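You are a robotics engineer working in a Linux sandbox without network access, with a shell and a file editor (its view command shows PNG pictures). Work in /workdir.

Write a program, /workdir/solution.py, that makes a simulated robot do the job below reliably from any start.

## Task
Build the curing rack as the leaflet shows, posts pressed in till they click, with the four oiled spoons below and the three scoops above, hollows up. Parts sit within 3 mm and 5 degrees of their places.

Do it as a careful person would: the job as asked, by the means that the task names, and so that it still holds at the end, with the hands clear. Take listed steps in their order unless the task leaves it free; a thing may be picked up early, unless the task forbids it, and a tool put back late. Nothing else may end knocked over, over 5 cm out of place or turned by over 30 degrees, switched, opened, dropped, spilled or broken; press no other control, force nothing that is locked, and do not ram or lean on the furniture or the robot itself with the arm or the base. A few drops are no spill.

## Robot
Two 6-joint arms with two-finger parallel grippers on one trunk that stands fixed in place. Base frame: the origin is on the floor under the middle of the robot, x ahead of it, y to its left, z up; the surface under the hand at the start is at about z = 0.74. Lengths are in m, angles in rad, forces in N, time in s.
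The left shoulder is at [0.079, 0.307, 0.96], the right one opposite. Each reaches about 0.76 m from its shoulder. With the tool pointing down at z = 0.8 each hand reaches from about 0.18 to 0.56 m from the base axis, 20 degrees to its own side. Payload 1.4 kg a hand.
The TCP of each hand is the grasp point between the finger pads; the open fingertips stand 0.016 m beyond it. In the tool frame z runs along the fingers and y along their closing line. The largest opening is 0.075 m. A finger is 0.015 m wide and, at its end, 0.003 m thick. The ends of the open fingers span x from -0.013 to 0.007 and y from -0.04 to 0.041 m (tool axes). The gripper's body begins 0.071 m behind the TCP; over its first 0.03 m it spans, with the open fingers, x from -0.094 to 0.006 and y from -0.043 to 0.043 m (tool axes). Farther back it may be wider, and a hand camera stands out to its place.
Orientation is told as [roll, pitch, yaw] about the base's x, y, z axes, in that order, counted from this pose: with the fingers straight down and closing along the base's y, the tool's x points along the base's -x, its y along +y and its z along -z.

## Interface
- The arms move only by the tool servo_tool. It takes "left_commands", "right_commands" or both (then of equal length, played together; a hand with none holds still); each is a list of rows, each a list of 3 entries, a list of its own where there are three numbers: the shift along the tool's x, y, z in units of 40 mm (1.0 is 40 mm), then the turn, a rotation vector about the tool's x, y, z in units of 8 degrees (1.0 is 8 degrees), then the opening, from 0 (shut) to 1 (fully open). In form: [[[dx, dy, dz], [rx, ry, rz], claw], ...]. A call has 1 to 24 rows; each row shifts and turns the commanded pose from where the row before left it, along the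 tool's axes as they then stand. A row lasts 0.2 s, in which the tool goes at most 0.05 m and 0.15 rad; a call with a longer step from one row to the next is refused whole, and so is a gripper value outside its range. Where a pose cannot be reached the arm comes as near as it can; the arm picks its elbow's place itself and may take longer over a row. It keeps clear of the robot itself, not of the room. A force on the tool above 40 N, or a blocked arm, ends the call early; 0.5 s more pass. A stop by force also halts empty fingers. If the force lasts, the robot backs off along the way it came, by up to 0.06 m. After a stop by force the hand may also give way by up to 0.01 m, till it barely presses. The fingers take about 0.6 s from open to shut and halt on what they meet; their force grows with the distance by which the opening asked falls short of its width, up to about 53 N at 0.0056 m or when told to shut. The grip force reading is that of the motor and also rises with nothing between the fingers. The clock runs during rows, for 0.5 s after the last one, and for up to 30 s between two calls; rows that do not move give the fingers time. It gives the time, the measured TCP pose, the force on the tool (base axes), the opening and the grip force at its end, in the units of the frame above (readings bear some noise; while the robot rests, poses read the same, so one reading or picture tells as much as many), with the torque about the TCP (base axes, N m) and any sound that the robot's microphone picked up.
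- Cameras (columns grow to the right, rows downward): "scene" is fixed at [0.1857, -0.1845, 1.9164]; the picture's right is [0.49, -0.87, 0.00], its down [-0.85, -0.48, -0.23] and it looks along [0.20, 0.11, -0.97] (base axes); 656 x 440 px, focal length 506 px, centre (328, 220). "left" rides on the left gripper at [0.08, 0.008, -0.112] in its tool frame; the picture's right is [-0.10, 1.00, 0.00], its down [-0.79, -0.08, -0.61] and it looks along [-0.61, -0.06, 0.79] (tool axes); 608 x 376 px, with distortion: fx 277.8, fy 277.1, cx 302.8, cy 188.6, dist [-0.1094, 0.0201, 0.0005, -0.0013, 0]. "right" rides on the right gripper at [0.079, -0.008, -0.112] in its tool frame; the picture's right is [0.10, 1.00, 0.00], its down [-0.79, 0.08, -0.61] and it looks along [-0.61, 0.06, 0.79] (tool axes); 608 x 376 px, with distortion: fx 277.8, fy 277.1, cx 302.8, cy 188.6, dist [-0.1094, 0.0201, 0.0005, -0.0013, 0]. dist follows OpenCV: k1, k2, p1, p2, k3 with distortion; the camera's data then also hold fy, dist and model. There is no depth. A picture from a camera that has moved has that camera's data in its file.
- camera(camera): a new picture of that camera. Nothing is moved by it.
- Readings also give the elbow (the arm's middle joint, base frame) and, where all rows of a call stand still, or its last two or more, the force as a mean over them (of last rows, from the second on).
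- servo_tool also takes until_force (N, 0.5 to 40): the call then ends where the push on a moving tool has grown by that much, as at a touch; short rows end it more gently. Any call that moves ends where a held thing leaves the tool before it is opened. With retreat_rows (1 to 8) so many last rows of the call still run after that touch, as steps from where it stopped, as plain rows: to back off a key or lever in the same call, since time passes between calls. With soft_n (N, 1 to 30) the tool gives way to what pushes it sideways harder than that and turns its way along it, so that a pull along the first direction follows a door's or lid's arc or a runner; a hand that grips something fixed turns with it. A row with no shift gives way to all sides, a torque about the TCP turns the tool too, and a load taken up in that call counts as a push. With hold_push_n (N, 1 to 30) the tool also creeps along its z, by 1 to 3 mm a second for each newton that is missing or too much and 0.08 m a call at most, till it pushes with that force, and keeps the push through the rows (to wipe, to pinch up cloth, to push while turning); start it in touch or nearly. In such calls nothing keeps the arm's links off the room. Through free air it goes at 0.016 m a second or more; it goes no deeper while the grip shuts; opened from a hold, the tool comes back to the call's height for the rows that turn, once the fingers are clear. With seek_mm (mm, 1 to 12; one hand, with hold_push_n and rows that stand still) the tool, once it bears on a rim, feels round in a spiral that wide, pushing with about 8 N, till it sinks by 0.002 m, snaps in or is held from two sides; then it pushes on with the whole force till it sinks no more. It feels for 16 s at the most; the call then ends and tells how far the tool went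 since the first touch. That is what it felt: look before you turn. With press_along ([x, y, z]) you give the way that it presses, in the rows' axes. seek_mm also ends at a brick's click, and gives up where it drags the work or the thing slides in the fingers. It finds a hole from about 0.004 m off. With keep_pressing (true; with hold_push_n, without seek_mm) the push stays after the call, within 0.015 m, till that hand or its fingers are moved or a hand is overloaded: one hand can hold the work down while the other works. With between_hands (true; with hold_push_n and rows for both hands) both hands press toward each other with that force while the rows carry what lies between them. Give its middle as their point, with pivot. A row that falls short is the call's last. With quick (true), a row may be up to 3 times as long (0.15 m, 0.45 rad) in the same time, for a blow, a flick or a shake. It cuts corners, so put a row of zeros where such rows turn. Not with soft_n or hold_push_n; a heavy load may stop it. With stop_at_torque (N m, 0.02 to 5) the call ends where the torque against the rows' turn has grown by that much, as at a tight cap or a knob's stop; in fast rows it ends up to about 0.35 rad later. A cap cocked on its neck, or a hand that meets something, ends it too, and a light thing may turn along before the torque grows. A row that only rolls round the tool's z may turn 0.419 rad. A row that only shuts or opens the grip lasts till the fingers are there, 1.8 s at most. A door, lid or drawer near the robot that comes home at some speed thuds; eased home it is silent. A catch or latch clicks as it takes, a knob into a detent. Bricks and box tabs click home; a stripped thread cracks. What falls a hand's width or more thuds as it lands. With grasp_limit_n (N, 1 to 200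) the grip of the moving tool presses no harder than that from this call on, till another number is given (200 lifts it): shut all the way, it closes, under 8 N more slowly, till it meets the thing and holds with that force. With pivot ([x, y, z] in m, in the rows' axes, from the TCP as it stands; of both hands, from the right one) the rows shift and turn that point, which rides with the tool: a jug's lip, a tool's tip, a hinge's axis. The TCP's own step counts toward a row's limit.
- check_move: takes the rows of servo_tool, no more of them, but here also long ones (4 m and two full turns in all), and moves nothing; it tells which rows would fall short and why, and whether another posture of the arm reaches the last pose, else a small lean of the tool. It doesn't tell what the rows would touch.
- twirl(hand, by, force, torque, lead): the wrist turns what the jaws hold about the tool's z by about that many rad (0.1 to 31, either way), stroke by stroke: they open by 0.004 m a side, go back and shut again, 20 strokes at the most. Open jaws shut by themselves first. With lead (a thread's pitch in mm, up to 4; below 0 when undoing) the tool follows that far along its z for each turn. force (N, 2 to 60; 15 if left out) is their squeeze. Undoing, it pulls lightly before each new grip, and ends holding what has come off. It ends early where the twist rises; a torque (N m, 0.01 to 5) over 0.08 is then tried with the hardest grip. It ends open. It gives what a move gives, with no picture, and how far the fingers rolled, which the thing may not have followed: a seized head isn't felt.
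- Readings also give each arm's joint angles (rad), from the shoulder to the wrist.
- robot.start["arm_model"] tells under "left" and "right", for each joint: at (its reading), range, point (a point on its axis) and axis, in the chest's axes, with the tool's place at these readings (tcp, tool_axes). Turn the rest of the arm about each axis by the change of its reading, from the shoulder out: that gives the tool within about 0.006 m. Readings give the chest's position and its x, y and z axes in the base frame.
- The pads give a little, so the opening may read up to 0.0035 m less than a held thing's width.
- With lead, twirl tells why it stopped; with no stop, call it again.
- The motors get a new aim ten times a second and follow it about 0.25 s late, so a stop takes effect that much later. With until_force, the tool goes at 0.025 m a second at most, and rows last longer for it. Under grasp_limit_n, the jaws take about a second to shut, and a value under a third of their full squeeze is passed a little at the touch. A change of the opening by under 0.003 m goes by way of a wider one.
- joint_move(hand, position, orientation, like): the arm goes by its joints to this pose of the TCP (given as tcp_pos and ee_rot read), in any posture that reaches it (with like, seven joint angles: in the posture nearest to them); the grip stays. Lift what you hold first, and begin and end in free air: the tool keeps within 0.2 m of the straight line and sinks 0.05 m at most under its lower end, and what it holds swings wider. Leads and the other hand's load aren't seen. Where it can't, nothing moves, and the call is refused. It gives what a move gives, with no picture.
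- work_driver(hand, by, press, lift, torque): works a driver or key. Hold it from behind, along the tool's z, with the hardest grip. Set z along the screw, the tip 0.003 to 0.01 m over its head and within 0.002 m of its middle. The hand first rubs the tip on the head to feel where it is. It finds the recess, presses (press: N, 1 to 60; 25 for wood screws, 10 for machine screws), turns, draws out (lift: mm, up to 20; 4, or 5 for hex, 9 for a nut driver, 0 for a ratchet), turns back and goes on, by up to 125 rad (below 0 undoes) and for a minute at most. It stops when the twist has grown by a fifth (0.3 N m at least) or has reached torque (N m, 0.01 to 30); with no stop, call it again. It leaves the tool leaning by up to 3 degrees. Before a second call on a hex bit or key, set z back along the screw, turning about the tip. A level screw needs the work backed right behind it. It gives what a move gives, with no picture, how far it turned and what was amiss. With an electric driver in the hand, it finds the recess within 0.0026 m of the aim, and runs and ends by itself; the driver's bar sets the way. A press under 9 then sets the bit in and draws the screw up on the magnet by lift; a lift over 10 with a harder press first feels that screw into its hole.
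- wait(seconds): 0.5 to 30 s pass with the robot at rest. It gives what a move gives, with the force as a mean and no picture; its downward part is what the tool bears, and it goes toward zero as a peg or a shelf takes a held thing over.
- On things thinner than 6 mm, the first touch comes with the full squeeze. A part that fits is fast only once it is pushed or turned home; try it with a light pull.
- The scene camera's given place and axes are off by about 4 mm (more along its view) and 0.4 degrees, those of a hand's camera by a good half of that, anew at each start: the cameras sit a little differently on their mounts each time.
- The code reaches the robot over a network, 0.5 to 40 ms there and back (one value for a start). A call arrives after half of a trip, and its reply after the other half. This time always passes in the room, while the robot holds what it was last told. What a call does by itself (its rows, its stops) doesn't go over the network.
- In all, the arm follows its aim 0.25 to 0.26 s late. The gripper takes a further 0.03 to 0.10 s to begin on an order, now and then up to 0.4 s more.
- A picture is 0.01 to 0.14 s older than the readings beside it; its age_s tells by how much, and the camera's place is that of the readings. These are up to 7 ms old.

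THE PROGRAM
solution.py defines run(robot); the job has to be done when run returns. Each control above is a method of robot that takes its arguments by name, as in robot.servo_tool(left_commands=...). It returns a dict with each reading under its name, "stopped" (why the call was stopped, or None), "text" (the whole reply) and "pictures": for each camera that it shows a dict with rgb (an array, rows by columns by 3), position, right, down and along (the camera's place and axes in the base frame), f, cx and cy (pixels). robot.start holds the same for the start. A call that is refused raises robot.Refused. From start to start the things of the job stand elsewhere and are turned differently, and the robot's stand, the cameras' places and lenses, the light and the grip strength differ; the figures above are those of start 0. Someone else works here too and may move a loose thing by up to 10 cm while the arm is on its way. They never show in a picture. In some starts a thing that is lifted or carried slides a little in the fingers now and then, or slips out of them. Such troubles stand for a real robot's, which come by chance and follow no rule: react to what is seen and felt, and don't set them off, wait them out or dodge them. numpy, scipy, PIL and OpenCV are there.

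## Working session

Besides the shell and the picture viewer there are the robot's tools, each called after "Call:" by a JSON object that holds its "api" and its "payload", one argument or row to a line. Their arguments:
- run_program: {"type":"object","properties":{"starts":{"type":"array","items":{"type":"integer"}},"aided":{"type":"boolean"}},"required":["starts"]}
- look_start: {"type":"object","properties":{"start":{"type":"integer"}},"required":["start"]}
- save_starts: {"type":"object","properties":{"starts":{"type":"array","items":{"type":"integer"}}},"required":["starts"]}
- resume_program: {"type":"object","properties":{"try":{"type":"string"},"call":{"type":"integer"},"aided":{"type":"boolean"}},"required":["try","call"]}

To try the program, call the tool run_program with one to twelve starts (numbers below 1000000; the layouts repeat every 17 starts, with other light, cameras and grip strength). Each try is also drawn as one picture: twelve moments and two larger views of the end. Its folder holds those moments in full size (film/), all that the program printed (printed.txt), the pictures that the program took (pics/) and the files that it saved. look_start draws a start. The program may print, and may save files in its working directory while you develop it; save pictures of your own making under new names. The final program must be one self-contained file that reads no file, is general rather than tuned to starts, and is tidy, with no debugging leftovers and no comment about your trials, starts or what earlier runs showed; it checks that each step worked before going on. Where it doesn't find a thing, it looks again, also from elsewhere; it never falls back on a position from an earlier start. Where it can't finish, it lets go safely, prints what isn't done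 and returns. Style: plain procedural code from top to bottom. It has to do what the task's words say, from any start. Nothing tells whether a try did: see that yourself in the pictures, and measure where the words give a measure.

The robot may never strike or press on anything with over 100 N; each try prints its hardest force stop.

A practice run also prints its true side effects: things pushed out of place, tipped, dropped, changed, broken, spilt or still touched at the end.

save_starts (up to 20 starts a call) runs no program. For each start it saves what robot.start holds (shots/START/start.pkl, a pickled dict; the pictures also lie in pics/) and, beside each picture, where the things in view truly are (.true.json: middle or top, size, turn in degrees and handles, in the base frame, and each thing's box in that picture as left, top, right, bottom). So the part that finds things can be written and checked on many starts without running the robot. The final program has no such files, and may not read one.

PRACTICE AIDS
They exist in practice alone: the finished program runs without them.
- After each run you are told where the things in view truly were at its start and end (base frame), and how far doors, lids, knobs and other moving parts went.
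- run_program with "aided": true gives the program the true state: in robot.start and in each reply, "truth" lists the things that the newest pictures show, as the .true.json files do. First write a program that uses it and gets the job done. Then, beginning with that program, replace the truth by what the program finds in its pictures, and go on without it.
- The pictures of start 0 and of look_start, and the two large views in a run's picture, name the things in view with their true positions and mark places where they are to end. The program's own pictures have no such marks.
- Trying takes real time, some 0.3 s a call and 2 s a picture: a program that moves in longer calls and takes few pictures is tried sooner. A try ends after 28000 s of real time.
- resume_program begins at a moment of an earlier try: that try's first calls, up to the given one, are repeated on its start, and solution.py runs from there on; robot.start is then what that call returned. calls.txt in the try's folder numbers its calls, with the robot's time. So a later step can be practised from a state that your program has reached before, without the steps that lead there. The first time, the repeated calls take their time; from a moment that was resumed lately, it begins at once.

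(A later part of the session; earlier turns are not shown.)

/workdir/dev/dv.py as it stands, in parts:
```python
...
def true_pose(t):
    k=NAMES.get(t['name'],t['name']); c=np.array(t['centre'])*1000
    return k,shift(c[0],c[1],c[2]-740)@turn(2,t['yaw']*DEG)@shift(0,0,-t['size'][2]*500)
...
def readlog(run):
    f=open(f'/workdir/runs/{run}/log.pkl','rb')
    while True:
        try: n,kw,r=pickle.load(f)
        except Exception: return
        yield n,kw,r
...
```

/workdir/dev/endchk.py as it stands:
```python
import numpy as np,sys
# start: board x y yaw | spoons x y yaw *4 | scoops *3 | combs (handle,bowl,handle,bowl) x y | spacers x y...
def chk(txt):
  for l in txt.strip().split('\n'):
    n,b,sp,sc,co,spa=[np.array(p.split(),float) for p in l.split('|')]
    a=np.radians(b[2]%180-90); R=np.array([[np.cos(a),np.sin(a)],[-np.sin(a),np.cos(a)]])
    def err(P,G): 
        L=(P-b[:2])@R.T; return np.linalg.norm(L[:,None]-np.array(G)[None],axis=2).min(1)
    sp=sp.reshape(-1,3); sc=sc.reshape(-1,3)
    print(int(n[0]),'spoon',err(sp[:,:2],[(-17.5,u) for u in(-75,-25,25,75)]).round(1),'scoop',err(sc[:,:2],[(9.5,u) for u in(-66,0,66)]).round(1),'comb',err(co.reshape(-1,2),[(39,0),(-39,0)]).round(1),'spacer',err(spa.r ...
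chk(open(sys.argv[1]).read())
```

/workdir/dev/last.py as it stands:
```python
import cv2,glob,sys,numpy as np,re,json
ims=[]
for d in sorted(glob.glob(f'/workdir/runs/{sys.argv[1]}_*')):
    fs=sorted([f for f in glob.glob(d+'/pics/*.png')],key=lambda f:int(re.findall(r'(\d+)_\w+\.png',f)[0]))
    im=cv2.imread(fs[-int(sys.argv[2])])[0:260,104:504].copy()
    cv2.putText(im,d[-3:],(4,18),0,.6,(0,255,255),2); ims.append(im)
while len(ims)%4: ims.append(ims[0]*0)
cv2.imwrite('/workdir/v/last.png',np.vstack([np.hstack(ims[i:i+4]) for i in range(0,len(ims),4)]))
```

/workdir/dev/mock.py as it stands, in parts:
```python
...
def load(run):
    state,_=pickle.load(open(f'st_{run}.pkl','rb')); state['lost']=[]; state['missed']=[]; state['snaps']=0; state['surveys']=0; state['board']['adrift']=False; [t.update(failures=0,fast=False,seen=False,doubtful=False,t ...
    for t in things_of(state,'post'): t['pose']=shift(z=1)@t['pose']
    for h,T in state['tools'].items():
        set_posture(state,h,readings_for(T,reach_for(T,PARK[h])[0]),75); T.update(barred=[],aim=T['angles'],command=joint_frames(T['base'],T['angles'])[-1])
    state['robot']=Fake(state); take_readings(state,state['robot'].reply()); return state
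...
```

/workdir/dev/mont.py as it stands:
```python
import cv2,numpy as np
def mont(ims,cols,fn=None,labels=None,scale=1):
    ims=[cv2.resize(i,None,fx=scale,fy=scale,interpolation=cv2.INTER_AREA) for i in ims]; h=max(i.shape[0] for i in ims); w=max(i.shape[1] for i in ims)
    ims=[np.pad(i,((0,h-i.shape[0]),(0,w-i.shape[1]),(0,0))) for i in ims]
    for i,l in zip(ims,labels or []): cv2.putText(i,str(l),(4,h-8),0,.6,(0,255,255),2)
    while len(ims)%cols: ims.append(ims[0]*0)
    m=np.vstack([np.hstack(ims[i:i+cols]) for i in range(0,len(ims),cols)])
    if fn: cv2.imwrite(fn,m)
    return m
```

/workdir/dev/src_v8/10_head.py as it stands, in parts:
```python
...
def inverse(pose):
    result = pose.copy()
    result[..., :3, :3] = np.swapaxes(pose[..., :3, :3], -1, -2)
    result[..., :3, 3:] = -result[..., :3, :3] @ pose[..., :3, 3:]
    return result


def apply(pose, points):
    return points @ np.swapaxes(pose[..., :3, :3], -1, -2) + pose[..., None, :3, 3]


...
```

View /workdir/runs/030_start177/film.png

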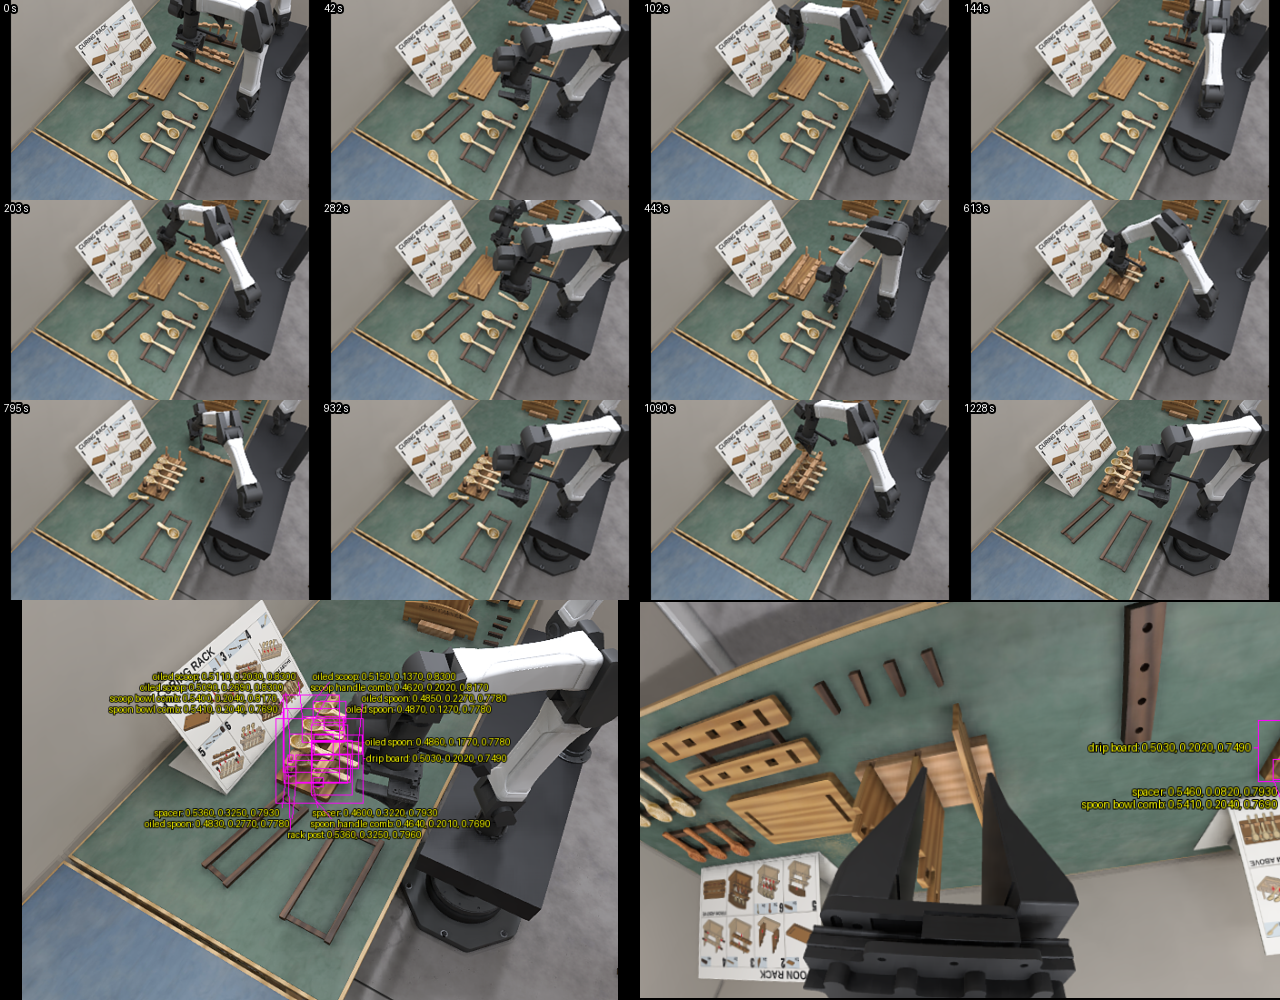

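```bash
cd /workdir/dev; cat > pz.py <<'EOF'
from dv import *
import collections
for run in sys.argv[1:]:
    H=collections.OrderedDict(); B=None; snaps=[]
    for i,(n,kw,r) in enumerate(readlog(run)):
        T=r.get('truth',[])
        if 'snap' in str(r.get('heard')): snaps.append(i)
        b=[t for t in T if t['name']=='drip board']
        if b: B=true_pose(b[0])[1]
        for t in T:
            if t['name']=='rack post' and B is not None:
                p=apply(inverse(B),(np.array(t['centre'])*1000-[0,0,740])[None])[0]
                if abs(abs(p[0])-122)<4 and abs(abs(p[1])-39)<4 and p[2]<60:
                    L=H.setdefault((int(np.sign(p[0])),int(np.sign(p[1]))),[]); z=round(t['centre'][2]*1000,1)
                    if not L or L[-1][1]!=z: L.append((i,z))
    print(run,snaps,*[' '.join(f'{i}:{z}' for i,z in L)+' |' for L in H.values()])
EOF
python3 pz.py 029_start153 029_start157 029_start160 029_start164 028_start160 028_start162 028_start155 $(cd ../runs; ls -d 02[123]_* | head -24) | cut -c1-260
```

```text
029_start153 [86, 156, 205, 264] 199:799.0 204:797.0 205:795.0 |
029_start157 [106, 180, 258, 303] 313:796.0 |
029_start160 [88, 161, 248, 315]
029_start164 [101, 168, 235, 309] 99:799.0 101:795.0 |
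028_start160 [229, 258, 361, 402]
028_start162 [240, 325, 358, 398]
028_start155 [194, 263, 310, 453]
021_start119 [92, 125, 164, 193]
021_start120 [65, 97, 131, 191]
021_start122 [77, 125, 156, 186]
021_start123 [90, 145, 194, 228] 203:795.0 | 242:795.0 |
021_start125 [71, 124, 176, 210]
021_start127 [80, 122, 164, 193]
021_start128 [73, 138, 168, 203]
021_start131 [64, 114, 163, 195]
021_start132 [72, 111, 147, 179]
021_start133 [61, 106, 154, 198]
021_start134 [70, 121, 169, 204]
021_start135 [63, 118, 157, 204]
022_start120 []
023_start136 [117, 158, 197, 244]
023_start137 [64, 106, 157, 189]
023_start138 [82, 133, 164, 204]
023_start141 [66, 95, 128, 182]
023_start143 [69, 101, 143, 187]
023_start146 [104, 157, 199, 232]
023_start147 [100, 141, 181, 216]
023_start148 [80, 126, 189, 224] 188:799.0 189:795.0 |
023_start149 [74, 106, 142, 180]
023_start150 [72, 105, 148, 186]
023_start151 [59, 89, 136, 167]
```

View /workdir/v/last.png

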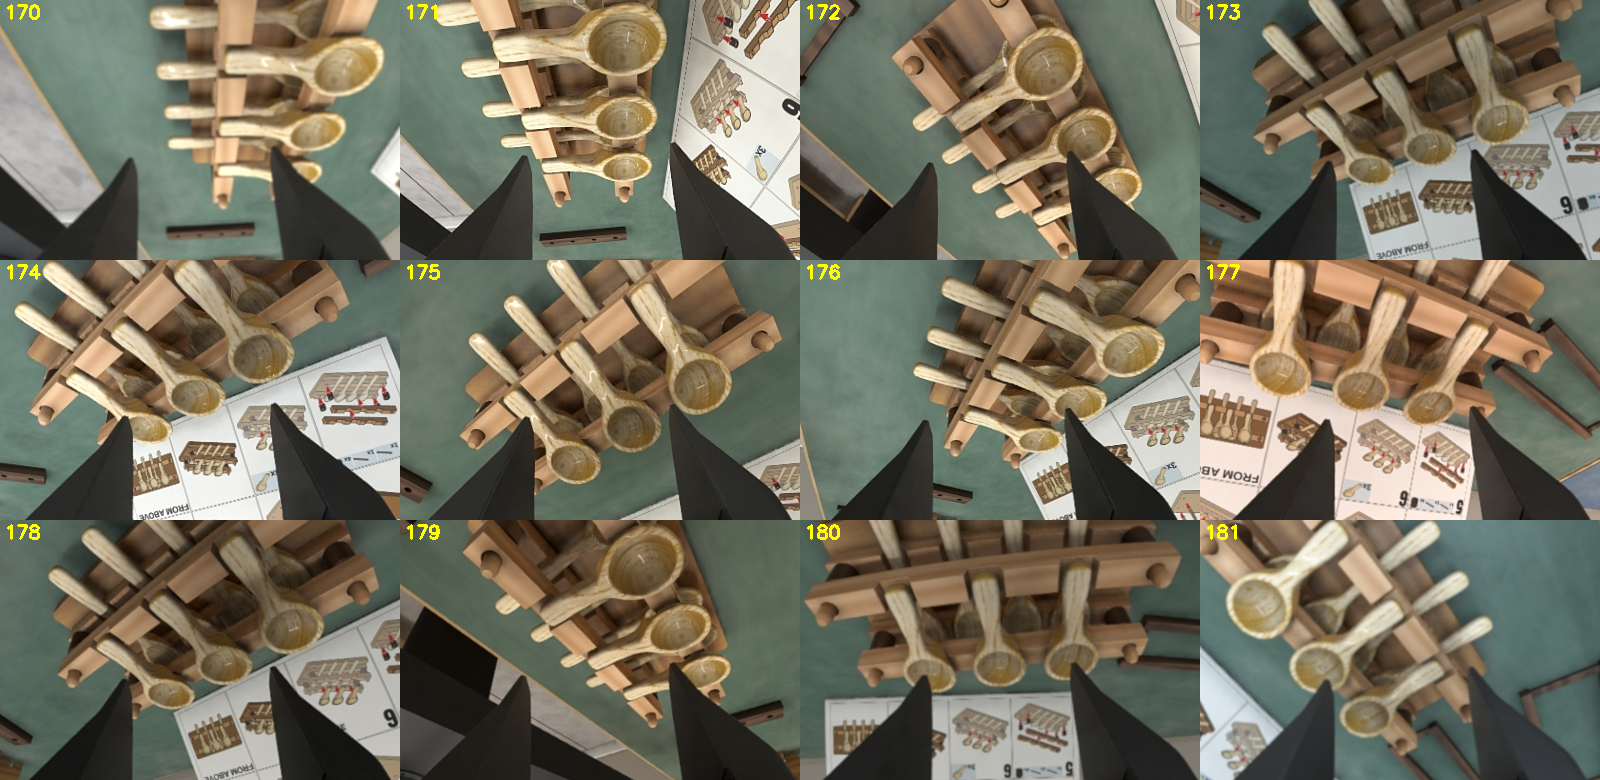

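Call:
{"api": "run_program", "payload": {
  "starts": [182,183,184,185,186,3121,48611,90417,271828,314159,577215,866025]
}}

```text
start 182: the program ran to its end; ended at 1289 s after 896 calls; force stops 0; side effects: none; picture: runs/031_start182/film.png
truly, at the start (base frame, m): drip board middle [0.516, -0.023, 0.749], turned -89.0 degrees; spacer middle [0.353, 0.119, 0.753], turned -175.0 degrees; spacer middle [0.312, -0.081, 0.753], turned -156.0 degrees; spacer middle [0.3, 0.021, 0.753], turned -178.0 degrees; spacer middle [0.34, -0.025, 0.753], turned -47.0 degrees; spoon handle comb middle [0.395, -0.312, 0.751], turned 2.0 degrees; spoon bowl comb middle [0.43, -0.195, 0.751], turned 0.0 degrees; oiled spoon middle [0.324, 0.476, 0.76], turned -5.0 degrees; oiled spoon middle [0.354, 0.386, 0.76], turned -8.0 degrees; oiled spoon middle [0.345, 0.318, 0.76], turned -8.0 degrees; oiled spoon middle [0.345, 0.233, 0.76], turned -19.0 degrees; scoop handle comb middle [0.423, -0.242, 0.751], turned -4.0 degrees; scoop bowl comb middle [0.465, -0.398, 0.751], turned -8.0 degrees; oiled scoop middle [0.526, 0.478, 0.755], turned -81.0 degrees; oiled scoop middle [0.646, 0.375, 0.75], turned -78.0 degrees; oiled scoop middle [0.519, 0.285, 0.756], turned -115.0 degrees
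truly, at the end (base frame, m): drip board middle [0.517, -0.023, 0.749], turned -89.0 degrees; spacer middle [0.559, -0.144, 0.793], turned -151.0 degrees; spacer middle [0.476, 0.098, 0.793], turned 171.0 degrees; spacer middle [0.481, -0.146, 0.793], turned -134.0 degrees; spacer middle [0.553, 0.1, 0.793], turned -64.0 degrees; spoon handle comb middle [0.479, -0.024, 0.769], turned 91.0 degrees; spoon bowl comb middle [0.557, -0.022, 0.769], turned 91.0 degrees; oiled spoon middle [0.499, -0.049, 0.778], turned 1.0 degrees; oiled spoon middle [0.501, -0.097, 0.778], turned 2.0 degrees; oiled spoon middle [0.499, 0.003, 0.778], turned 2.0 degrees; oiled spoon middle [0.498, 0.053, 0.778], turned 1.0 degrees; scoop handle comb middle [0.479, -0.024, 0.817], turned 91.0 degrees; scoop bowl comb middle [0.556, -0.022, 0.817], turned 91.0 degrees; oiled scoop middle [0.527, -0.088, 0.83], turned 0.0 degrees; oiled scoop middle [0.525, 0.044, 0.83], turned 2.0 degrees; oiled scoop middle [0.526, -0.021, 0.83], turned 0.0 degrees
The rack is built.

start 183: the program ran to its end; ended at 1364 s after 950 calls; force stops 0; side effects: none; picture: runs/031_start183/film.png
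truly, at the start (base frame, m): drip board middle [0.472, 0.036, 0.749], turned -82.0 degrees; spacer middle [0.319, 0.081, 0.753], turned 180.0 degrees; spacer middle [0.305, 0.136, 0.753], turned 41.0 degrees; spacer middle [0.235, 0.095, 0.753], turned 112.0 degrees; spacer middle [0.344, 0.009, 0.753], turned 170.0 degrees; spoon handle comb middle [0.397, -0.253, 0.751], turned -1.0 degrees; spoon bowl comb middle [0.345, -0.164, 0.751], turned 2.0 degrees; oiled spoon middle [0.308, 0.489, 0.76], turned -6.0 degrees; oiled spoon middle [0.301, 0.421, 0.76], turned -6.0 degrees; oiled spoon middle [0.293, 0.352, 0.76], turned -6.0 degrees; oiled spoon middle [0.286, 0.283, 0.76], turned -6.0 degrees; scoop handle comb middle [0.431, -0.211, 0.751], turned 0.0 degrees; scoop bowl comb middle [0.366, -0.34, 0.751], turned 3.0 degrees; oiled scoop middle [0.48, 0.558, 0.758], turned 29.0 degrees; oiled scoop middle [0.507, 0.446, 0.756], turned -81.0 degrees; oiled scoop middle [0.511, 0.325, 0.764], turned 7.0 degrees
truly, at the end (base frame, m): drip board middle [0.472, 0.037, 0.749], turned -82.0 degrees; spacer middle [0.45, -0.09, 0.793], turned 172.0 degrees; spacer middle [0.494, 0.163, 0.793], turned -13.0 degrees; spacer middle [0.527, -0.079, 0.793], turned 30.0 degrees; spacer middle [0.417, 0.153, 0.793], turned -140.0 degrees; spoon handle comb middle [0.434, 0.032, 0.769], turned 98.0 degrees; spoon bowl comb middle [0.511, 0.042, 0.769], turned -82.0 degrees; oiled spoon middle [0.466, -0.04, 0.778], turned 8.0 degrees; oiled spoon middle [0.458, 0.009, 0.778], turned 8.0 degrees; oiled spoon middle [0.444, 0.109, 0.778], turned 8.0 degrees; oiled spoon middle [0.45, 0.06, 0.778], turned 8.0 degrees; scoop handle comb middle [0.433, 0.031, 0.817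], turned 98.0 degrees; scoop bowl comb middle [0.51, 0.042, 0.817], turned -82.0 degrees; oiled scoop middle [0.49, -0.027, 0.83], turned 7.0 degrees; oiled scoop middle [0.481, 0.039, 0.83], turned 8.0 degrees; oiled scoop middle [0.472, 0.104, 0.83], turned 8.0 degrees
The rack is built.

start 184: the program ran to its end; ended at 1316 s after 912 calls; force stops 0; side effects: none; picture: runs/031_start184/film.png
truly, at the start (base frame, m): drip board middle [0.416, 0.044, 0.749], turned -93.0 degrees; spacer middle [0.302, 0.187, 0.753], turned -152.0 degrees; spacer middle [0.296, 0.138, 0.753], turned -72.0 degrees; spacer middle [0.241, 0.179, 0.753], turned 43.0 degrees; spacer middle [0.565, -0.004, 0.753], turned -80.0 degrees; spoon handle comb middle [0.347, -0.302, 0.751], turned 179.0 degrees; spoon bowl comb middle [0.336, -0.17, 0.751], turned 4.0 degrees; oiled spoon middle [0.316, 0.541, 0.76], turned -174.0 degrees; oiled spoon middle [0.334, 0.447, 0.76], turned -3.0 degrees; oiled spoon middle [0.232, 0.018, 0.746], turned 77.0 degrees; oiled spoon middle [0.327, 0.309, 0.76], turned -3.0 degrees; scoop handle comb middle [0.378, -0.243, 0.751], turned -4.0 degrees; scoop bowl comb middle [0.39, -0.478, 0.751], turned -12.0 degrees; oiled scoop middle [0.535, 0.54, 0.75], turned -27.0 degrees; oiled scoop middle [0.492, 0.415, 0.75], turned 98.0 degrees; oiled scoop middle [0.561, 0.206, 0.75], turned 89.0 degrees
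truly, at the end (base frame, m): drip board middle [0.416, 0.044, 0.749], turned -93.0 degrees; spacer middle [0.46, 0.165, 0.793], turned -170.0 degrees; spacer middle [0.449, -0.079, 0.793], turned -150.0 degrees; spacer middle [0.372, -0.075, 0.793], turned -142.0 degrees; spoon handle comb middle [0.377, 0.046, 0.769], turned -92.0 degrees; spoon bowl comb middle [0.455, 0.043, 0.769], turned -93.0 degrees; oiled spoon middle [0.394, -0.03, 0.778], turned -2.0 degrees; oiled spoon middle [0.398, 0.02, 0.778], turned -2.0 degrees; oiled spoon middle [0.401, 0.12, 0.778], turned -2.0 degrees; oiled spoon middle [0.399, 0.071, 0.778], turned -2.0 degrees; scoop handle comb middle [0.376, 0.047, 0.817], turned 88.0 degrees; scoop bowl comb middle [0.455, 0.043, 0.817], turned 88.0 degrees; oiled scoop middle [0.426, 0.045, 0.83], turned -2.0 degrees; oiled scoop middle [0.422, -0.022, 0.83], turned -4.0 degrees; oiled scoop middle [0.428, 0.111, 0.83], turned -4.0 degrees; rack post middle [0.382, 0.168, 0.795], turned -107.0 degrees
The rack is built.

start 185: the program ran to its end; ended at 1476 s after 1067 calls; force stops 0; side effects: none; picture: runs/031_start185/film.png
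truly, at the start (base frame, m): drip board middle [0.436, 0.135, 0.749], turned -91.0 degrees; spacer middle [0.233, 0.237, 0.753], turned 171.0 degrees; spacer middle [0.233, 0.196, 0.753], turned -1.0 degrees; spacer middle [0.308, 0.013, 0.753], turned -39.0 degrees; spacer middle [0.552, 0.191, 0.753], turned 38.0 degrees; spoon handle comb middle [0.383, -0.147, 0.751], turned 1.0 degrees; spoon bowl comb middle [0.356, -0.035, 0.751], turned 0.0 degrees; oiled spoon middle [0.303, 0.642, 0.754], turned -141.0 degrees; oiled spoon middle [0.31, 0.528, 0.76], turned 6.0 degrees; oiled spoon middle [0.317, 0.459, 0.76], turned 6.0 degrees; oiled spoon middle [0.324, 0.39, 0.76], turned 6.0 degrees; scoop handle comb middle [0.383, -0.095, 0.751], turned -4.0 degrees; scoop bowl comb middle [0.412, -0.395, 0.751], turned -174.0 degrees; oiled scoop middle [0.595, 0.625, 0.75], turned -123.0 degrees; oiled scoop middle [0.492, 0.519, 0.754], turned -90.0 degrees; oiled scoop middle [0.509, 0.41, 0.764], turned -1.0 degrees
truly, at the end (base frame, m): drip board middle [0.436, 0.136, 0.749], turned -91.0 degrees; spacer middle [0.473, 0.014, 0.793], turned -35.0 degrees; spoon handle comb middle [0.398, 0.136, 0.769], turned 89.0 degrees; spoon bowl comb middle [0.475, 0.134, 0.769], turned -91.0 degrees; oiled spoon middle [0.419, 0.212, 0.778], turned -1.0 degrees; oiled spoon middle [0.419, 0.161, 0.778], turned 0.0 degrees; oiled spoon middle [0.418, 0.112, 0.778], turned -1.0 degrees; oiled spoon middle [0.417, 0.06, 0.778], turned -1.0 degrees; scoop handle comb middle [0.397, 0.136, 0.817], turned -91.0 degrees; scoop bowl comb middle [0.475, 0.136, 0.817], turned -91.0 degrees; oiled scoop middle [0.445, 0.07, 0.83], turned -1.0 degrees; oiled scoop middle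 [0.446, 0.137, 0.83], turned -1.0 degrees; oiled scoop middle [0.447, 0.202, 0.83], turned -1.0 degrees; rack post middle [0.478, 0.257, 0.795], turned -46.0 degrees; rack post middle [0.399, 0.259, 0.795], turned -46.0 degrees; wedge middle [0.255, -0.524, 0.746], turned -175.0 degrees
The rack is built.

start 186: the program ran to its end; ended at 1571 s after 1061 calls; force stops 0; side effects: none; picture: runs/031_start186/film.png
truly, at the start (base frame, m): drip board middle [0.48, -0.05, 0.749], turned -90.0 degrees; spacer middle [0.334, -0.097, 0.753], turned 110.0 degrees; spacer middle [0.267, -0.302, 0.753], turned -14.0 degrees; spacer middle [0.283, -0.063, 0.753], turned -83.0 degrees; spacer middle [0.287, -0.163, 0.753], turned 74.0 degrees; spoon handle comb middle [0.43, -0.357, 0.751], turned 0.0 degrees; spoon bowl comb middle [0.429, -0.231, 0.751], turned 2.0 degrees; oiled spoon middle [0.356, 0.452, 0.746], turned 22.0 degrees; oiled spoon middle [0.454, 0.327, 0.76], turned -28.0 degrees; oiled spoon middle [0.421, 0.266, 0.76], turned -28.0 degrees; oiled spoon middle [0.389, 0.205, 0.76], turned -28.0 degrees; scoop handle comb middle [0.473, -0.296, 0.751], turned 178.0 degrees; scoop bowl comb middle [0.45, -0.438, 0.751], turned 5.0 degrees; oiled scoop middle [0.644, 0.422, 0.754], turned 97.0 degrees; oiled scoop middle [0.73, 0.251, 0.75], turned -74.0 degrees; oiled scoop middle [0.618, 0.166, 0.754], turned 96.0 degrees
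truly, at the end (base frame, m): drip board middle [0.48, -0.05, 0.749], turned -90.0 degrees; spacer middle [0.519, -0.173, 0.793], turned 169.0 degrees; spacer middle [0.441, -0.173, 0.793], turned 101.0 degrees; spacer middle [0.519, 0.072, 0.793], turned 69.0 degrees; spoon handle comb middle [0.441, -0.05, 0.769], turned 90.0 degrees; spoon bowl comb middle [0.519, -0.05, 0.769], turned 90.0 degrees; oiled spoon middle [0.462, 0.025, 0.778], turned 0.0 degrees; oiled spoon middle [0.463, -0.076, 0.778], turned 0.0 degrees; oiled spoon middle [0.463, -0.025, 0.778], turned 1.0 degrees; oiled spoon middle [0.463, -0.125, 0.778], turned 0.0 degrees; scoop handle comb middle [0.439, -0.05, 0.817], turned -90.0 degrees; scoop bowl comb middle [0.518, -0.05, 0.817], turned 90.0 degrees; oiled scoop middle [0.488, 0.016, 0.83], turned 0.0 degrees; oiled scoop middle [0.489, -0.115, 0.83], turned -1.0 degrees; oiled scoop middle [0.489, -0.05, 0.83], turned -1.0 degrees; rack post middle [0.441, -0.172, 0.795], turned -150.0 degrees
The rack is built.

start 3121: the program ran to its end; ended at 1247 s after 872 calls; force stops 0; side effects: none; picture: runs/031_start3121/film.png
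truly, at the start (base frame, m): drip board middle [0.476, 0.069, 0.749], turned -88.0 degrees; spacer middle [0.304, 0.109, 0.753], turned 51.0 degrees; spacer middle [0.354, -0.104, 0.753], turned -168.0 degrees; spacer middle [0.28, -0.002, 0.753], turned 23.0 degrees; spacer middle [0.363, 0.097, 0.753], turned -71.0 degrees; spoon handle comb middle [0.609, -0.062, 0.751], turned -90.0 degrees; spoon bowl comb middle [0.433, -0.15, 0.751], turned 2.0 degrees; oiled spoon middle [0.364, 0.468, 0.76], turned -1.0 degrees; oiled spoon middle [0.362, 0.399, 0.76], turned -1.0 degrees; oiled spoon middle [0.361, 0.33, 0.76], turned -1.0 degrees; oiled spoon middle [0.36, 0.261, 0.76], turned -1.0 degrees; scoop handle comb middle [0.388, -0.227, 0.751], turned 6.0 degrees; scoop bowl comb middle [0.436, -0.296, 0.751], turned -3.0 degrees; oiled scoop middle [0.624, 0.37, 0.764], turned -31.0 degrees; oiled scoop middle [0.468, 0.542, 0.75], turned 2.0 degrees; oiled scoop middle [0.6, 0.286, 0.764], turned -9.0 degrees
truly, at the end (base frame, m): drip board middle [0.477, 0.069, 0.749], turned -88.0 degrees; spacer middle [0.441, -0.055, 0.793], turned -150.0 degrees; spacer middle [0.512, 0.192, 0.793], turned -6.0 degrees; spacer middle [0.518, -0.053, 0.793], turned -24.0 degrees; spoon handle comb middle [0.438, 0.068, 0.769], turned -88.0 degrees; spoon bowl comb middle [0.516, 0.069, 0.769], turned -88.0 degrees; oiled spoon middle [0.46, -0.006, 0.778], turned 2.0 degrees; oiled spoon middle [0.459, 0.093, 0.778], turned 2.0 degrees; oiled spoon middle [0.461, 0.043, 0.778], turned 2.0 degrees; oiled spoon middle [0.458, 0.143, 0.778], turned 1.0 degrees; scoop handle comb middle [0.438, 0.068, 0.817], turned 92.0 degrees; scoop bowl comb middle [0.515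, 0.07, 0.817], turned 92.0 degrees; oiled scoop middle [0.486, 0.135, 0.83], turned 2.0 degrees; oiled scoop middle [0.487, 0.004, 0.83], turned 2.0 degrees; oiled scoop middle [0.486, 0.07, 0.83], turned 2.0 degrees; rack post middle [0.512, 0.192, 0.795], turned 151.0 degrees
The rack is built.

start 48611: the program ran to its end; ended at 1404 s after 970 calls; force stops 0; side effects: none; picture: runs/031_start48611/film.png
truly, at the start (base frame, m): drip board middle [0.473, 0.036, 0.749], turned -87.0 degrees; spacer middle [0.331, 0.073, 0.753], turned 139.0 degrees; spacer middle [0.587, 0.063, 0.753], turned -110.0 degrees; spacer middle [0.34, -0.049, 0.753], turned -13.0 degrees; spacer middle [0.267, 0.108, 0.753], turned -179.0 degrees; spoon handle comb middle [0.457, -0.25, 0.751], turned -4.0 degrees; spoon bowl comb middle [0.434, -0.144, 0.751], turned 0.0 degrees; oiled spoon middle [0.341, 0.548, 0.746], turned -175.0 degrees; oiled spoon middle [0.354, 0.397, 0.76], turned 2.0 degrees; oiled spoon middle [0.357, 0.328, 0.76], turned 2.0 degrees; oiled spoon middle [0.36, 0.259, 0.76], turned 2.0 degrees; scoop handle comb middle [0.495, -0.191, 0.751], turned 1.0 degrees; scoop bowl comb middle [0.427, -0.303, 0.751], turned 2.0 degrees; oiled scoop middle [0.571, 0.584, 0.75], turned -70.0 degrees; oiled scoop middle [0.591, 0.43, 0.755], turned -94.0 degrees; oiled scoop middle [0.538, 0.302, 0.764], turned -2.0 degrees
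truly, at the end (base frame, m): drip board middle [0.473, 0.036, 0.749], turned -87.0 degrees; spacer middle [0.506, 0.161, 0.793], turned 81.0 degrees; spacer middle [0.44, -0.086, 0.793], turned -167.0 degrees; spacer middle [0.519, -0.083, 0.793], turned 126.0 degrees; spoon handle comb middle [0.435, 0.035, 0.769], turned 93.0 degrees; spoon bowl comb middle [0.512, 0.038, 0.769], turned -87.0 degrees; oiled spoon middle [0.459, -0.039, 0.778], turned 2.0 degrees; oiled spoon middle [0.454, 0.062, 0.778], turned 3.0 degrees; oiled spoon middle [0.457, 0.012, 0.778], turned 3.0 degrees; oiled spoon middle [0.452, 0.111, 0.778], turned 3.0 degrees; scoop handle comb middle [0.434, 0.036, 0.817], turned 93.0 degrees; scoop bowl comb middle [0.512, 0.04, 0.817], turned 93.0 degrees; oiled scoop middle [0.483, 0.038, 0.83], turned 3.0 degrees; oiled scoop middle [0.479, 0.104, 0.83], turned 3.0 degrees; oiled scoop middle [0.486, -0.027, 0.83], turned 3.0 degrees; rack post middle [0.44, -0.087, 0.795], turned -178.0 degrees
The rack is built.

start 90417: the program ran to its end; ended at 1387 s after 990 calls; force stops 0; side effects: none; picture: runs/031_start90417/film.png
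truly, at the start (base frame, m): drip board middle [0.48, 0.05, 0.749], turned -90.0 degrees; spacer middle [0.369, 0.042, 0.753], turned 4.0 degrees; spacer middle [0.298, 0.092, 0.753], turned -150.0 degrees; spacer middle [0.623, 0.014, 0.753], turned 62.0 degrees; spacer middle [0.344, -0.009, 0.753], turned 148.0 degrees; spoon handle comb middle [0.51, -0.266, 0.751], turned 9.0 degrees; spoon bowl comb middle [0.432, -0.139, 0.751], turned 0.0 degrees; oiled spoon middle [0.355, 0.499, 0.76], turned -7.0 degrees; oiled spoon middle [0.346, 0.431, 0.76], turned -7.0 degrees; oiled spoon middle [0.614, 0.441, 0.757], turned 3.0 degrees; oiled spoon middle [0.368, 0.281, 0.76], turned -23.0 degrees; scoop handle comb middle [0.508, -0.197, 0.751], turned -4.0 degrees; scoop bowl comb middle [0.246, -0.273, 0.751], turned 91.0 degrees; oiled scoop middle [0.52, 0.554, 0.75], turned -7.0 degrees; oiled scoop middle [0.554, 0.367, 0.764], turned -2.0 degrees; oiled scoop middle [0.562, 0.266, 0.758], turned -87.0 degrees
truly, at the end (base frame, m): drip board middle [0.48, 0.05, 0.749], turned -90.0 degrees; spacer middle [0.441, -0.072, 0.793], turned -165.0 degrees; spacer middle [0.519, -0.072, 0.793], turned 18.0 degrees; spacer middle [0.52, 0.173, 0.793], turned 100.0 degrees; spoon handle comb middle [0.441, 0.05, 0.769], turned 90.0 degrees; spoon bowl comb middle [0.519, 0.05, 0.769], turned -90.0 degrees; oiled spoon middle [0.464, 0.125, 0.778], turned 1.0 degrees; oiled spoon middle [0.462, 0.026, 0.778], turned 1.0 degrees; oiled spoon middle [0.463, 0.076, 0.778], turned 1.0 degrees; oiled spoon middle [0.463, -0.025, 0.778], turned 1.0 degrees; scoop handle comb middle [0.44, 0.051, 0.817], turned 90.0 degrees; scoop bowl comb middle [0.518, 0.051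, 0.817], turned 90.0 degrees; oiled scoop middle [0.489, 0.117, 0.83], turned 0.0 degrees; oiled scoop middle [0.49, 0.051, 0.83], turned -2.0 degrees; oiled scoop middle [0.49, -0.016, 0.83], turned -1.0 degrees; rack post middle [0.441, -0.072, 0.795], turned -105.0 degrees
The rack is built.

start 271828: the program ran to its end; ended at 1473 s after 1026 calls; force stops 0; side effects: none; picture: runs/031_start271828/film.png
truly, at the start (base frame, m): drip board middle [0.436, 0.135, 0.749], turned -91.0 degrees; spacer middle [0.233, 0.237, 0.753], turned 171.0 degrees; spacer middle [0.233, 0.196, 0.753], turned -1.0 degrees; spacer middle [0.308, 0.013, 0.753], turned -39.0 degrees; spacer middle [0.552, 0.191, 0.753], turned 38.0 degrees; spoon handle comb middle [0.383, -0.147, 0.751], turned 1.0 degrees; spoon bowl comb middle [0.356, -0.035, 0.751], turned 0.0 degrees; oiled spoon middle [0.303, 0.642, 0.754], turned -141.0 degrees; oiled spoon middle [0.31, 0.528, 0.76], turned 6.0 degrees; oiled spoon middle [0.317, 0.459, 0.76], turned 6.0 degrees; oiled spoon middle [0.324, 0.39, 0.76], turned 6.0 degrees; scoop handle comb middle [0.383, -0.095, 0.751], turned -4.0 degrees; scoop bowl comb middle [0.412, -0.395, 0.751], turned -174.0 degrees; oiled scoop middle [0.595, 0.625, 0.75], turned -123.0 degrees; oiled scoop middle [0.492, 0.519, 0.754], turned -90.0 degrees; oiled scoop middle [0.509, 0.41, 0.764], turned -1.0 degrees
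truly, at the end (base frame, m): drip board middle [0.436, 0.135, 0.749], turned -91.0 degrees; spacer middle [0.398, 0.258, 0.793], turned 88.0 degrees; spacer middle [0.476, 0.257, 0.793], turned -47.0 degrees; spacer middle [0.395, 0.015, 0.793], turned -82.0 degrees; spacer middle [0.473, 0.014, 0.793], turned -39.0 degrees; spoon handle comb middle [0.397, 0.137, 0.769], turned 89.0 degrees; spoon bowl comb middle [0.475, 0.135, 0.769], turned -91.0 degrees; oiled spoon middle [0.42, 0.161, 0.778], turned -1.0 degrees; oiled spoon middle [0.42, 0.211, 0.778], turned -1.0 degrees; oiled spoon middle [0.417, 0.111, 0.778], turned -1.0 degrees; oiled spoon middle [0.418, 0.061, 0.778], turned -1.0 degrees; scoop handle comb middle [0.396, 0.137, 0.817], turned -91.0 degrees; scoop bowl comb middle [0.474, 0.135, 0.817], turned -91.0 degrees; oiled scoop middle [0.446, 0.136, 0.83], turned -1.0 degrees; oiled scoop middle [0.446, 0.202, 0.83], turned -1.0 degrees; oiled scoop middle [0.445, 0.071, 0.83], turned -1.0 degrees
The rack is built.

start 314159: the program ran to its end; ended at 1448 s after 987 calls; force stops 0; side effects: none; picture: runs/031_start314159/film.png
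truly, at the start (base frame, m): drip board middle [0.48, -0.05, 0.749], turned -90.0 degrees; spacer middle [0.334, -0.097, 0.753], turned 110.0 degrees; spacer middle [0.267, -0.302, 0.753], turned -14.0 degrees; spacer middle [0.283, -0.063, 0.753], turned -83.0 degrees; spacer middle [0.287, -0.163, 0.753], turned 74.0 degrees; spoon handle comb middle [0.43, -0.357, 0.751], turned 0.0 degrees; spoon bowl comb middle [0.429, -0.231, 0.751], turned 2.0 degrees; oiled spoon middle [0.356, 0.452, 0.746], turned 22.0 degrees; oiled spoon middle [0.454, 0.327, 0.76], turned -28.0 degrees; oiled spoon middle [0.421, 0.266, 0.76], turned -28.0 degrees; oiled spoon middle [0.389, 0.205, 0.76], turned -28.0 degrees; scoop handle comb middle [0.473, -0.296, 0.751], turned 178.0 degrees; scoop bowl comb middle [0.45, -0.438, 0.751], turned 5.0 degrees; oiled scoop middle [0.644, 0.422, 0.754], turned 97.0 degrees; oiled scoop middle [0.73, 0.251, 0.75], turned -74.0 degrees; oiled scoop middle [0.618, 0.166, 0.754], turned 96.0 degrees
truly, at the end (base frame, m): drip board middle [0.48, -0.05, 0.749], turned -90.0 degrees; spacer middle [0.519, -0.173, 0.793], turned 169.0 degrees; spacer middle [0.441, -0.173, 0.793], turned 106.0 degrees; spacer middle [0.44, 0.072, 0.793], turned -112.0 degrees; spacer middle [0.519, 0.071, 0.793], turned 69.0 degrees; spoon handle comb middle [0.441, -0.05, 0.769], turned 90.0 degrees; spoon bowl comb middle [0.519, -0.05, 0.769], turned 90.0 degrees; oiled spoon middle [0.462, 0.026, 0.778], turned 0.0 degrees; oiled spoon middle [0.462, -0.075, 0.778], turned 0.0 degrees; oiled spoon middle [0.461, -0.025, 0.778], turned -1.0 degrees; oiled spoon middle [0.462, -0.125, 0.778], turned 0.0 degrees; scoop handle comb middle [0.439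, -0.051, 0.817], turned -90.0 degrees; scoop bowl comb middle [0.518, -0.05, 0.817], turned 90.0 degrees; oiled scoop middle [0.489, -0.05, 0.83], turned -1.0 degrees; oiled scoop middle [0.489, 0.016, 0.83], turned 0.0 degrees; oiled scoop middle [0.488, -0.116, 0.83], turned -1.0 degrees
The rack is built.

start 577215: the program ran to its end; ended at 1457 s after 1026 calls; force stops 0; side effects: none; picture: runs/031_start577215/film.png
truly, at the start (base frame, m): drip board middle [0.416, 0.044, 0.749], turned -93.0 degrees; spacer middle [0.302, 0.187, 0.753], turned -152.0 degrees; spacer middle [0.296, 0.138, 0.753], turned -72.0 degrees; spacer middle [0.241, 0.179, 0.753], turned 43.0 degrees; spacer middle [0.565, -0.004, 0.753], turned -80.0 degrees; spoon handle comb middle [0.347, -0.302, 0.751], turned 179.0 degrees; spoon bowl comb middle [0.336, -0.17, 0.751], turned 4.0 degrees; oiled spoon middle [0.316, 0.541, 0.76], turned -174.0 degrees; oiled spoon middle [0.334, 0.447, 0.76], turned -3.0 degrees; oiled spoon middle [0.232, 0.018, 0.746], turned 77.0 degrees; oiled spoon middle [0.327, 0.309, 0.76], turned -3.0 degrees; scoop handle comb middle [0.378, -0.243, 0.751], turned -4.0 degrees; scoop bowl comb middle [0.39, -0.478, 0.751], turned -12.0 degrees; oiled scoop middle [0.535, 0.54, 0.75], turned -27.0 degrees; oiled scoop middle [0.492, 0.415, 0.75], turned 98.0 degrees; oiled scoop middle [0.561, 0.206, 0.75], turned 89.0 degrees
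truly, at the end (base frame, m): drip board middle [0.416, 0.044, 0.749], turned -93.0 degrees; spacer middle [0.449, -0.08, 0.793], turned -150.0 degrees; spacer middle [0.37, -0.075, 0.793], turned -140.0 degrees; spoon handle comb middle [0.377, 0.047, 0.769], turned -93.0 degrees; spoon bowl comb middle [0.454, 0.043, 0.769], turned 87.0 degrees; oiled spoon middle [0.394, -0.029, 0.778], turned -3.0 degrees; oiled spoon middle [0.4, 0.071, 0.778], turned -2.0 degrees; oiled spoon middle [0.403, 0.121, 0.778], turned -3.0 degrees; oiled spoon middle [0.398, 0.021, 0.778], turned -2.0 degrees; scoop handle comb middle [0.376, 0.047, 0.817], turned 87.0 degrees; scoop bowl comb middle [0.455, 0.042, 0.817], turned 87.0 degrees; oiled scoop middle [0.428, 0.111, 0.83], turned -3.0 degrees; oiled scoop middle [0.422, -0.021, 0.83], turned -3.0 degrees; oiled scoop middle [0.425, 0.045, 0.83], turned -3.0 degrees; rack post middle [0.382, 0.168, 0.795], turned -108.0 degrees; rack post middle [0.461, 0.164, 0.795], turned -152.0 degrees
The rack is built.

start 866025: the program ran to its end; ended at 1485 s after 1064 calls; force stops 0; side effects: none; picture: runs/031_start866025/film.png
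truly, at the start (base frame, m): drip board middle [0.48, 0.05, 0.749], turned -90.0 degrees; spacer middle [0.369, 0.042, 0.753], turned 4.0 degrees; spacer middle [0.298, 0.092, 0.753], turned -150.0 degrees; spacer middle [0.623, 0.014, 0.753], turned 62.0 degrees; spacer middle [0.344, -0.009, 0.753], turned 148.0 degrees; spoon handle comb middle [0.51, -0.266, 0.751], turned 9.0 degrees; spoon bowl comb middle [0.432, -0.139, 0.751], turned 0.0 degrees; oiled spoon middle [0.355, 0.499, 0.76], turned -7.0 degrees; oiled spoon middle [0.346, 0.431, 0.76], turned -7.0 degrees; oiled spoon middle [0.614, 0.441, 0.757], turned 3.0 degrees; oiled spoon middle [0.368, 0.281, 0.76], turned -23.0 degrees; scoop handle comb middle [0.508, -0.197, 0.751], turned -4.0 degrees; scoop bowl comb middle [0.246, -0.273, 0.751], turned 91.0 degrees; oiled scoop middle [0.52, 0.554, 0.75], turned -7.0 degrees; oiled scoop middle [0.554, 0.367, 0.764], turned -2.0 degrees; oiled scoop middle [0.562, 0.266, 0.758], turned -87.0 degrees
truly, at the end (base frame, m): drip board middle [0.481, 0.05, 0.749], turned -90.0 degrees; spacer middle [0.441, 0.173, 0.793], turned -44.0 degrees; spacer middle [0.441, -0.072, 0.793], turned -164.0 degrees; spacer middle [0.519, -0.072, 0.793], turned 20.0 degrees; spacer middle [0.519, 0.173, 0.793], turned 87.0 degrees; spoon handle comb middle [0.441, 0.05, 0.769], turned 90.0 degrees; spoon bowl comb middle [0.52, 0.051, 0.769], turned -90.0 degrees; oiled spoon middle [0.462, 0.125, 0.778], turned 1.0 degrees; oiled spoon middle [0.463, 0.026, 0.778], turned 1.0 degrees; oiled spoon middle [0.463, 0.076, 0.778], turned 0.0 degrees; oiled spoon middle [0.464, -0.025, 0.778], turned 1.0 degrees; scoop handle comb middle [0.442, 0.051, 0.817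], turned 90.0 degrees; scoop bowl comb middle [0.52, 0.05, 0.817], turned 90.0 degrees; oiled scoop middle [0.489, 0.051, 0.83], turned 0.0 degrees; oiled scoop middle [0.489, 0.118, 0.83], turned 1.0 degrees; oiled scoop middle [0.49, -0.015, 0.83], turned 0.0 degrees
The rack is built.
```

```bash
cd /workdir; cmp solution.py dev/solution_v8.py && echo same; cat > dev/e031.txt <<'EOF'
182|517 -23 -89|499 -49 1 501 -97 2 499 3 2 498 53 1|527 -88 0 525 44 2 526 -21 0|479 -24 557 -22 479 -24 556 -22|559 -144 476 98 481 -146 553 100
183|472 37 -82|466 -40 8 458 9 8 444 109 8 450 60 8|490 -27 7 481 39 8 472 104 8|434 32 511 42 433 31 510 42|450 -90 494 163 527 -79 417 153
184|416 44 -93|394 -30 -2 398 20 -2 401 120 -2 399 71 -2|426 45 -2 422 -22 -4 428 111 -4|377 46 455 43 376 47 455 43|460 165 449 -79 372 -75
185|436 136 -91|419 212 -1 419 161 0 418 112 -1 417 60 -1|445 70 -1 446 137 -1 447 202 -1|398 136 475 134 397 136 475 136|473 14
186|480 -50 -90|462 25 0 463 -76 0 463 -25 1 463 -125 0|488 16 0 489 -115 -1 489 -50 -1|441 -50 519 -50 439 -50 518 -50|519 -173 441 -173 519 72
3121|477 69 -88|460 -6 2 459 93 2 461 43 2 458 143 1|486 135 2 487 4 2 486 70 2|438 68 516 69 438 68 515 70|441 -55 512 192 518 -53
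48611|473 36 -87|459 -39 2 454 62 3 457 12 3 452 111 3|483 38 3 479 104 3 486 -27 3|435 35 512 38 434 36 512 40|506 161 440 -86 519 -83
90417|480 50 -90|464 125 1 462 26 1 463 76 1 463 -25 1|489 117 0 490 51 -2 490 -16 -1|441 50 519 50 440 51 518 51|441 -72 519 -72 520 173
271828|436 135 -91|420 161 -1 420 211 -1 417 111 -1 418 61 -1|446 136 -1 446 202 -1 445 71 -1|397 137 475 135 396 137 474 135|398 258 476 257 395 15 473 14
314159|480 -50 -90|462 26 0 462 -75 0 461 -25 -1 462 -125 0|489 -50 -1 489 16 0 488 -116 -1|441 -50 519 -50 439 -51 518 -50|519 -173 441 -173 440 72 519 71
577215|416 44 -93|394 -29 -3 400 71 -2 403 121 -3 398 21 -2|428 111 -3 422 -21 -3 425 45 -3|377 47 454 43 376 47 455 42|449 -80 370 -75
866025|481 50 -90|462 125 1 463 26 1 463 76 0 464 -25 1|489 51 0 489 118 1 490 -15 0|441 50 520 51 442 51 520 50|441 173 441 -72 519 -72 519 173
EOF
python3 dev/endchk.py dev/e031.txt; python3 dev/last.py 031 1
python3 - <<'EOF'
import ast,re
s=open('/workdir/solution.py').read(); t=ast.parse(s)
names=[n.name for n in t.body if isinstance(n,ast.FunctionDef)]+[x.id for n in t.body if isinstance(n,ast.Assign) for g in n.targets for x in ast.walk(g) if isinstance(x,ast.Name)]
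print('unused',[n for n in names if len(re.findall(r'\b'+n+r'\b',s))<2]); print('prints',re.findall(r'print\(.*',s)); print(re.findall(r'truth|open\(|pickle|imwrite',s))
EOF
grep -h -A6 '"wedge"' shots/15/pics/*.true.json 2>/dev/null | head -0; python3 - <<'EOF'
import json,glob
for f in glob.glob('/workdir/shots/15/pics/*.true.json'):
    print([(t['centre'],t['yaw']) for t in json.load(open(f))['things'] if t['name']=='wedge'])
EOF
```

```text
same
182 spoon [1.2 1.3 1.3 1.3] scoop [1.  0.9 1.9] comb [1.  1.1 1.  0.3] spacer [0.9 0.3 0.9 0.9] yaw 1.0
183 spoon [0.9 0.8 0.3 1.4] scoop [0.6 0.8 0.4] comb [0.8 0.6 0.7 0.8] spacer [0.8 0.4 0.9 0.9] yaw 1.0
184 spoon [0.6 0.8 1.5 1.4] scoop [1.6 0.4 1.8] comb [0.1 1.  1.4 1. ] spacer [1.8 1.  1.5] yaw 1.0
185 spoon [1.1 0.3 0.7 1.3] scoop [0.7 1.3 0.4] comb [1.2 1.3 0.7 0.7] spacer [0.7] yaw 1.0
186 spoon [0.5 1.1 0.5 0.5] scoop [1.5 1.1 0.5] comb [0. 0. 2. 1.] spacer [1. 1. 0.] yaw 1.0
3121 spoon [2.2 0.5 0.7 1.2] scoop [1.8 1.9 0.8] comb [0.4 1.4 0.4 1. ] spacer [1.5 0.4 2.7] yaw 1.0
48611 spoon [0.9 2.  1.9 1.1] scoop [1.6 1.6 2.4] comb [1.4 0.1 2.  2. ] spacer [1.2 1.9 1. ] yaw 1.0
90417 spoon [1.5 1.1 1.1 0.5] scoop [1.1 1.1 0.5] comb [0.  0.  1.4 1.4] spacer [0.  0.  1.4] yaw 2.0
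271828 spoon [1.3 0.7 1.3 1.1] scoop [1.3 1.3 2.3] comb [1.3 0.7 1.7 1.2] spacer [1.2 1.3 1.3 1.7] yaw 0.0
314159 spoon [1.1 0.5 1.5 0.5] scoop [0.5 0.5 1.5] comb [0.  0.  2.2 1. ] spacer [1. 1. 1. 1.] yaw 1.0
577215 spoon [1.1 1.1 1.3 1.3] scoop [1.8 1.4 1.6] comb [1.  1.4 1.4 0.1] spacer [0.5 1. ] yaw 1.0
866025 spoon [1.5 1.1 1.1 0.5] scoop [1.8 2.5 1.1] comb [1. 1. 1. 0.] spacer [1.4 1.  1.  1.4] yaw 1.0
unused ['run']
prints ['print(kind, pose, origin, size, cell=CELL):', 'print("board", state["board"]["pose"], MAP_CORNER, MAP_SHAPE), np.ones((41, 41))) > 0', 'print(kind, turn(2, yaw * DEG) @ attitude, -half * cell, (2 * half + 1,) * 2, cell)', 'print(thing["kind"], world_pose(thing), MAP_CORNER, MAP_SHAPE)', 'print("Nothing is done: the board was not found.")', 'print("These steps are not done: " + ", ".join(undone) + "." if undone else "The rack is built.")']
[]
[]
[]
[]
```

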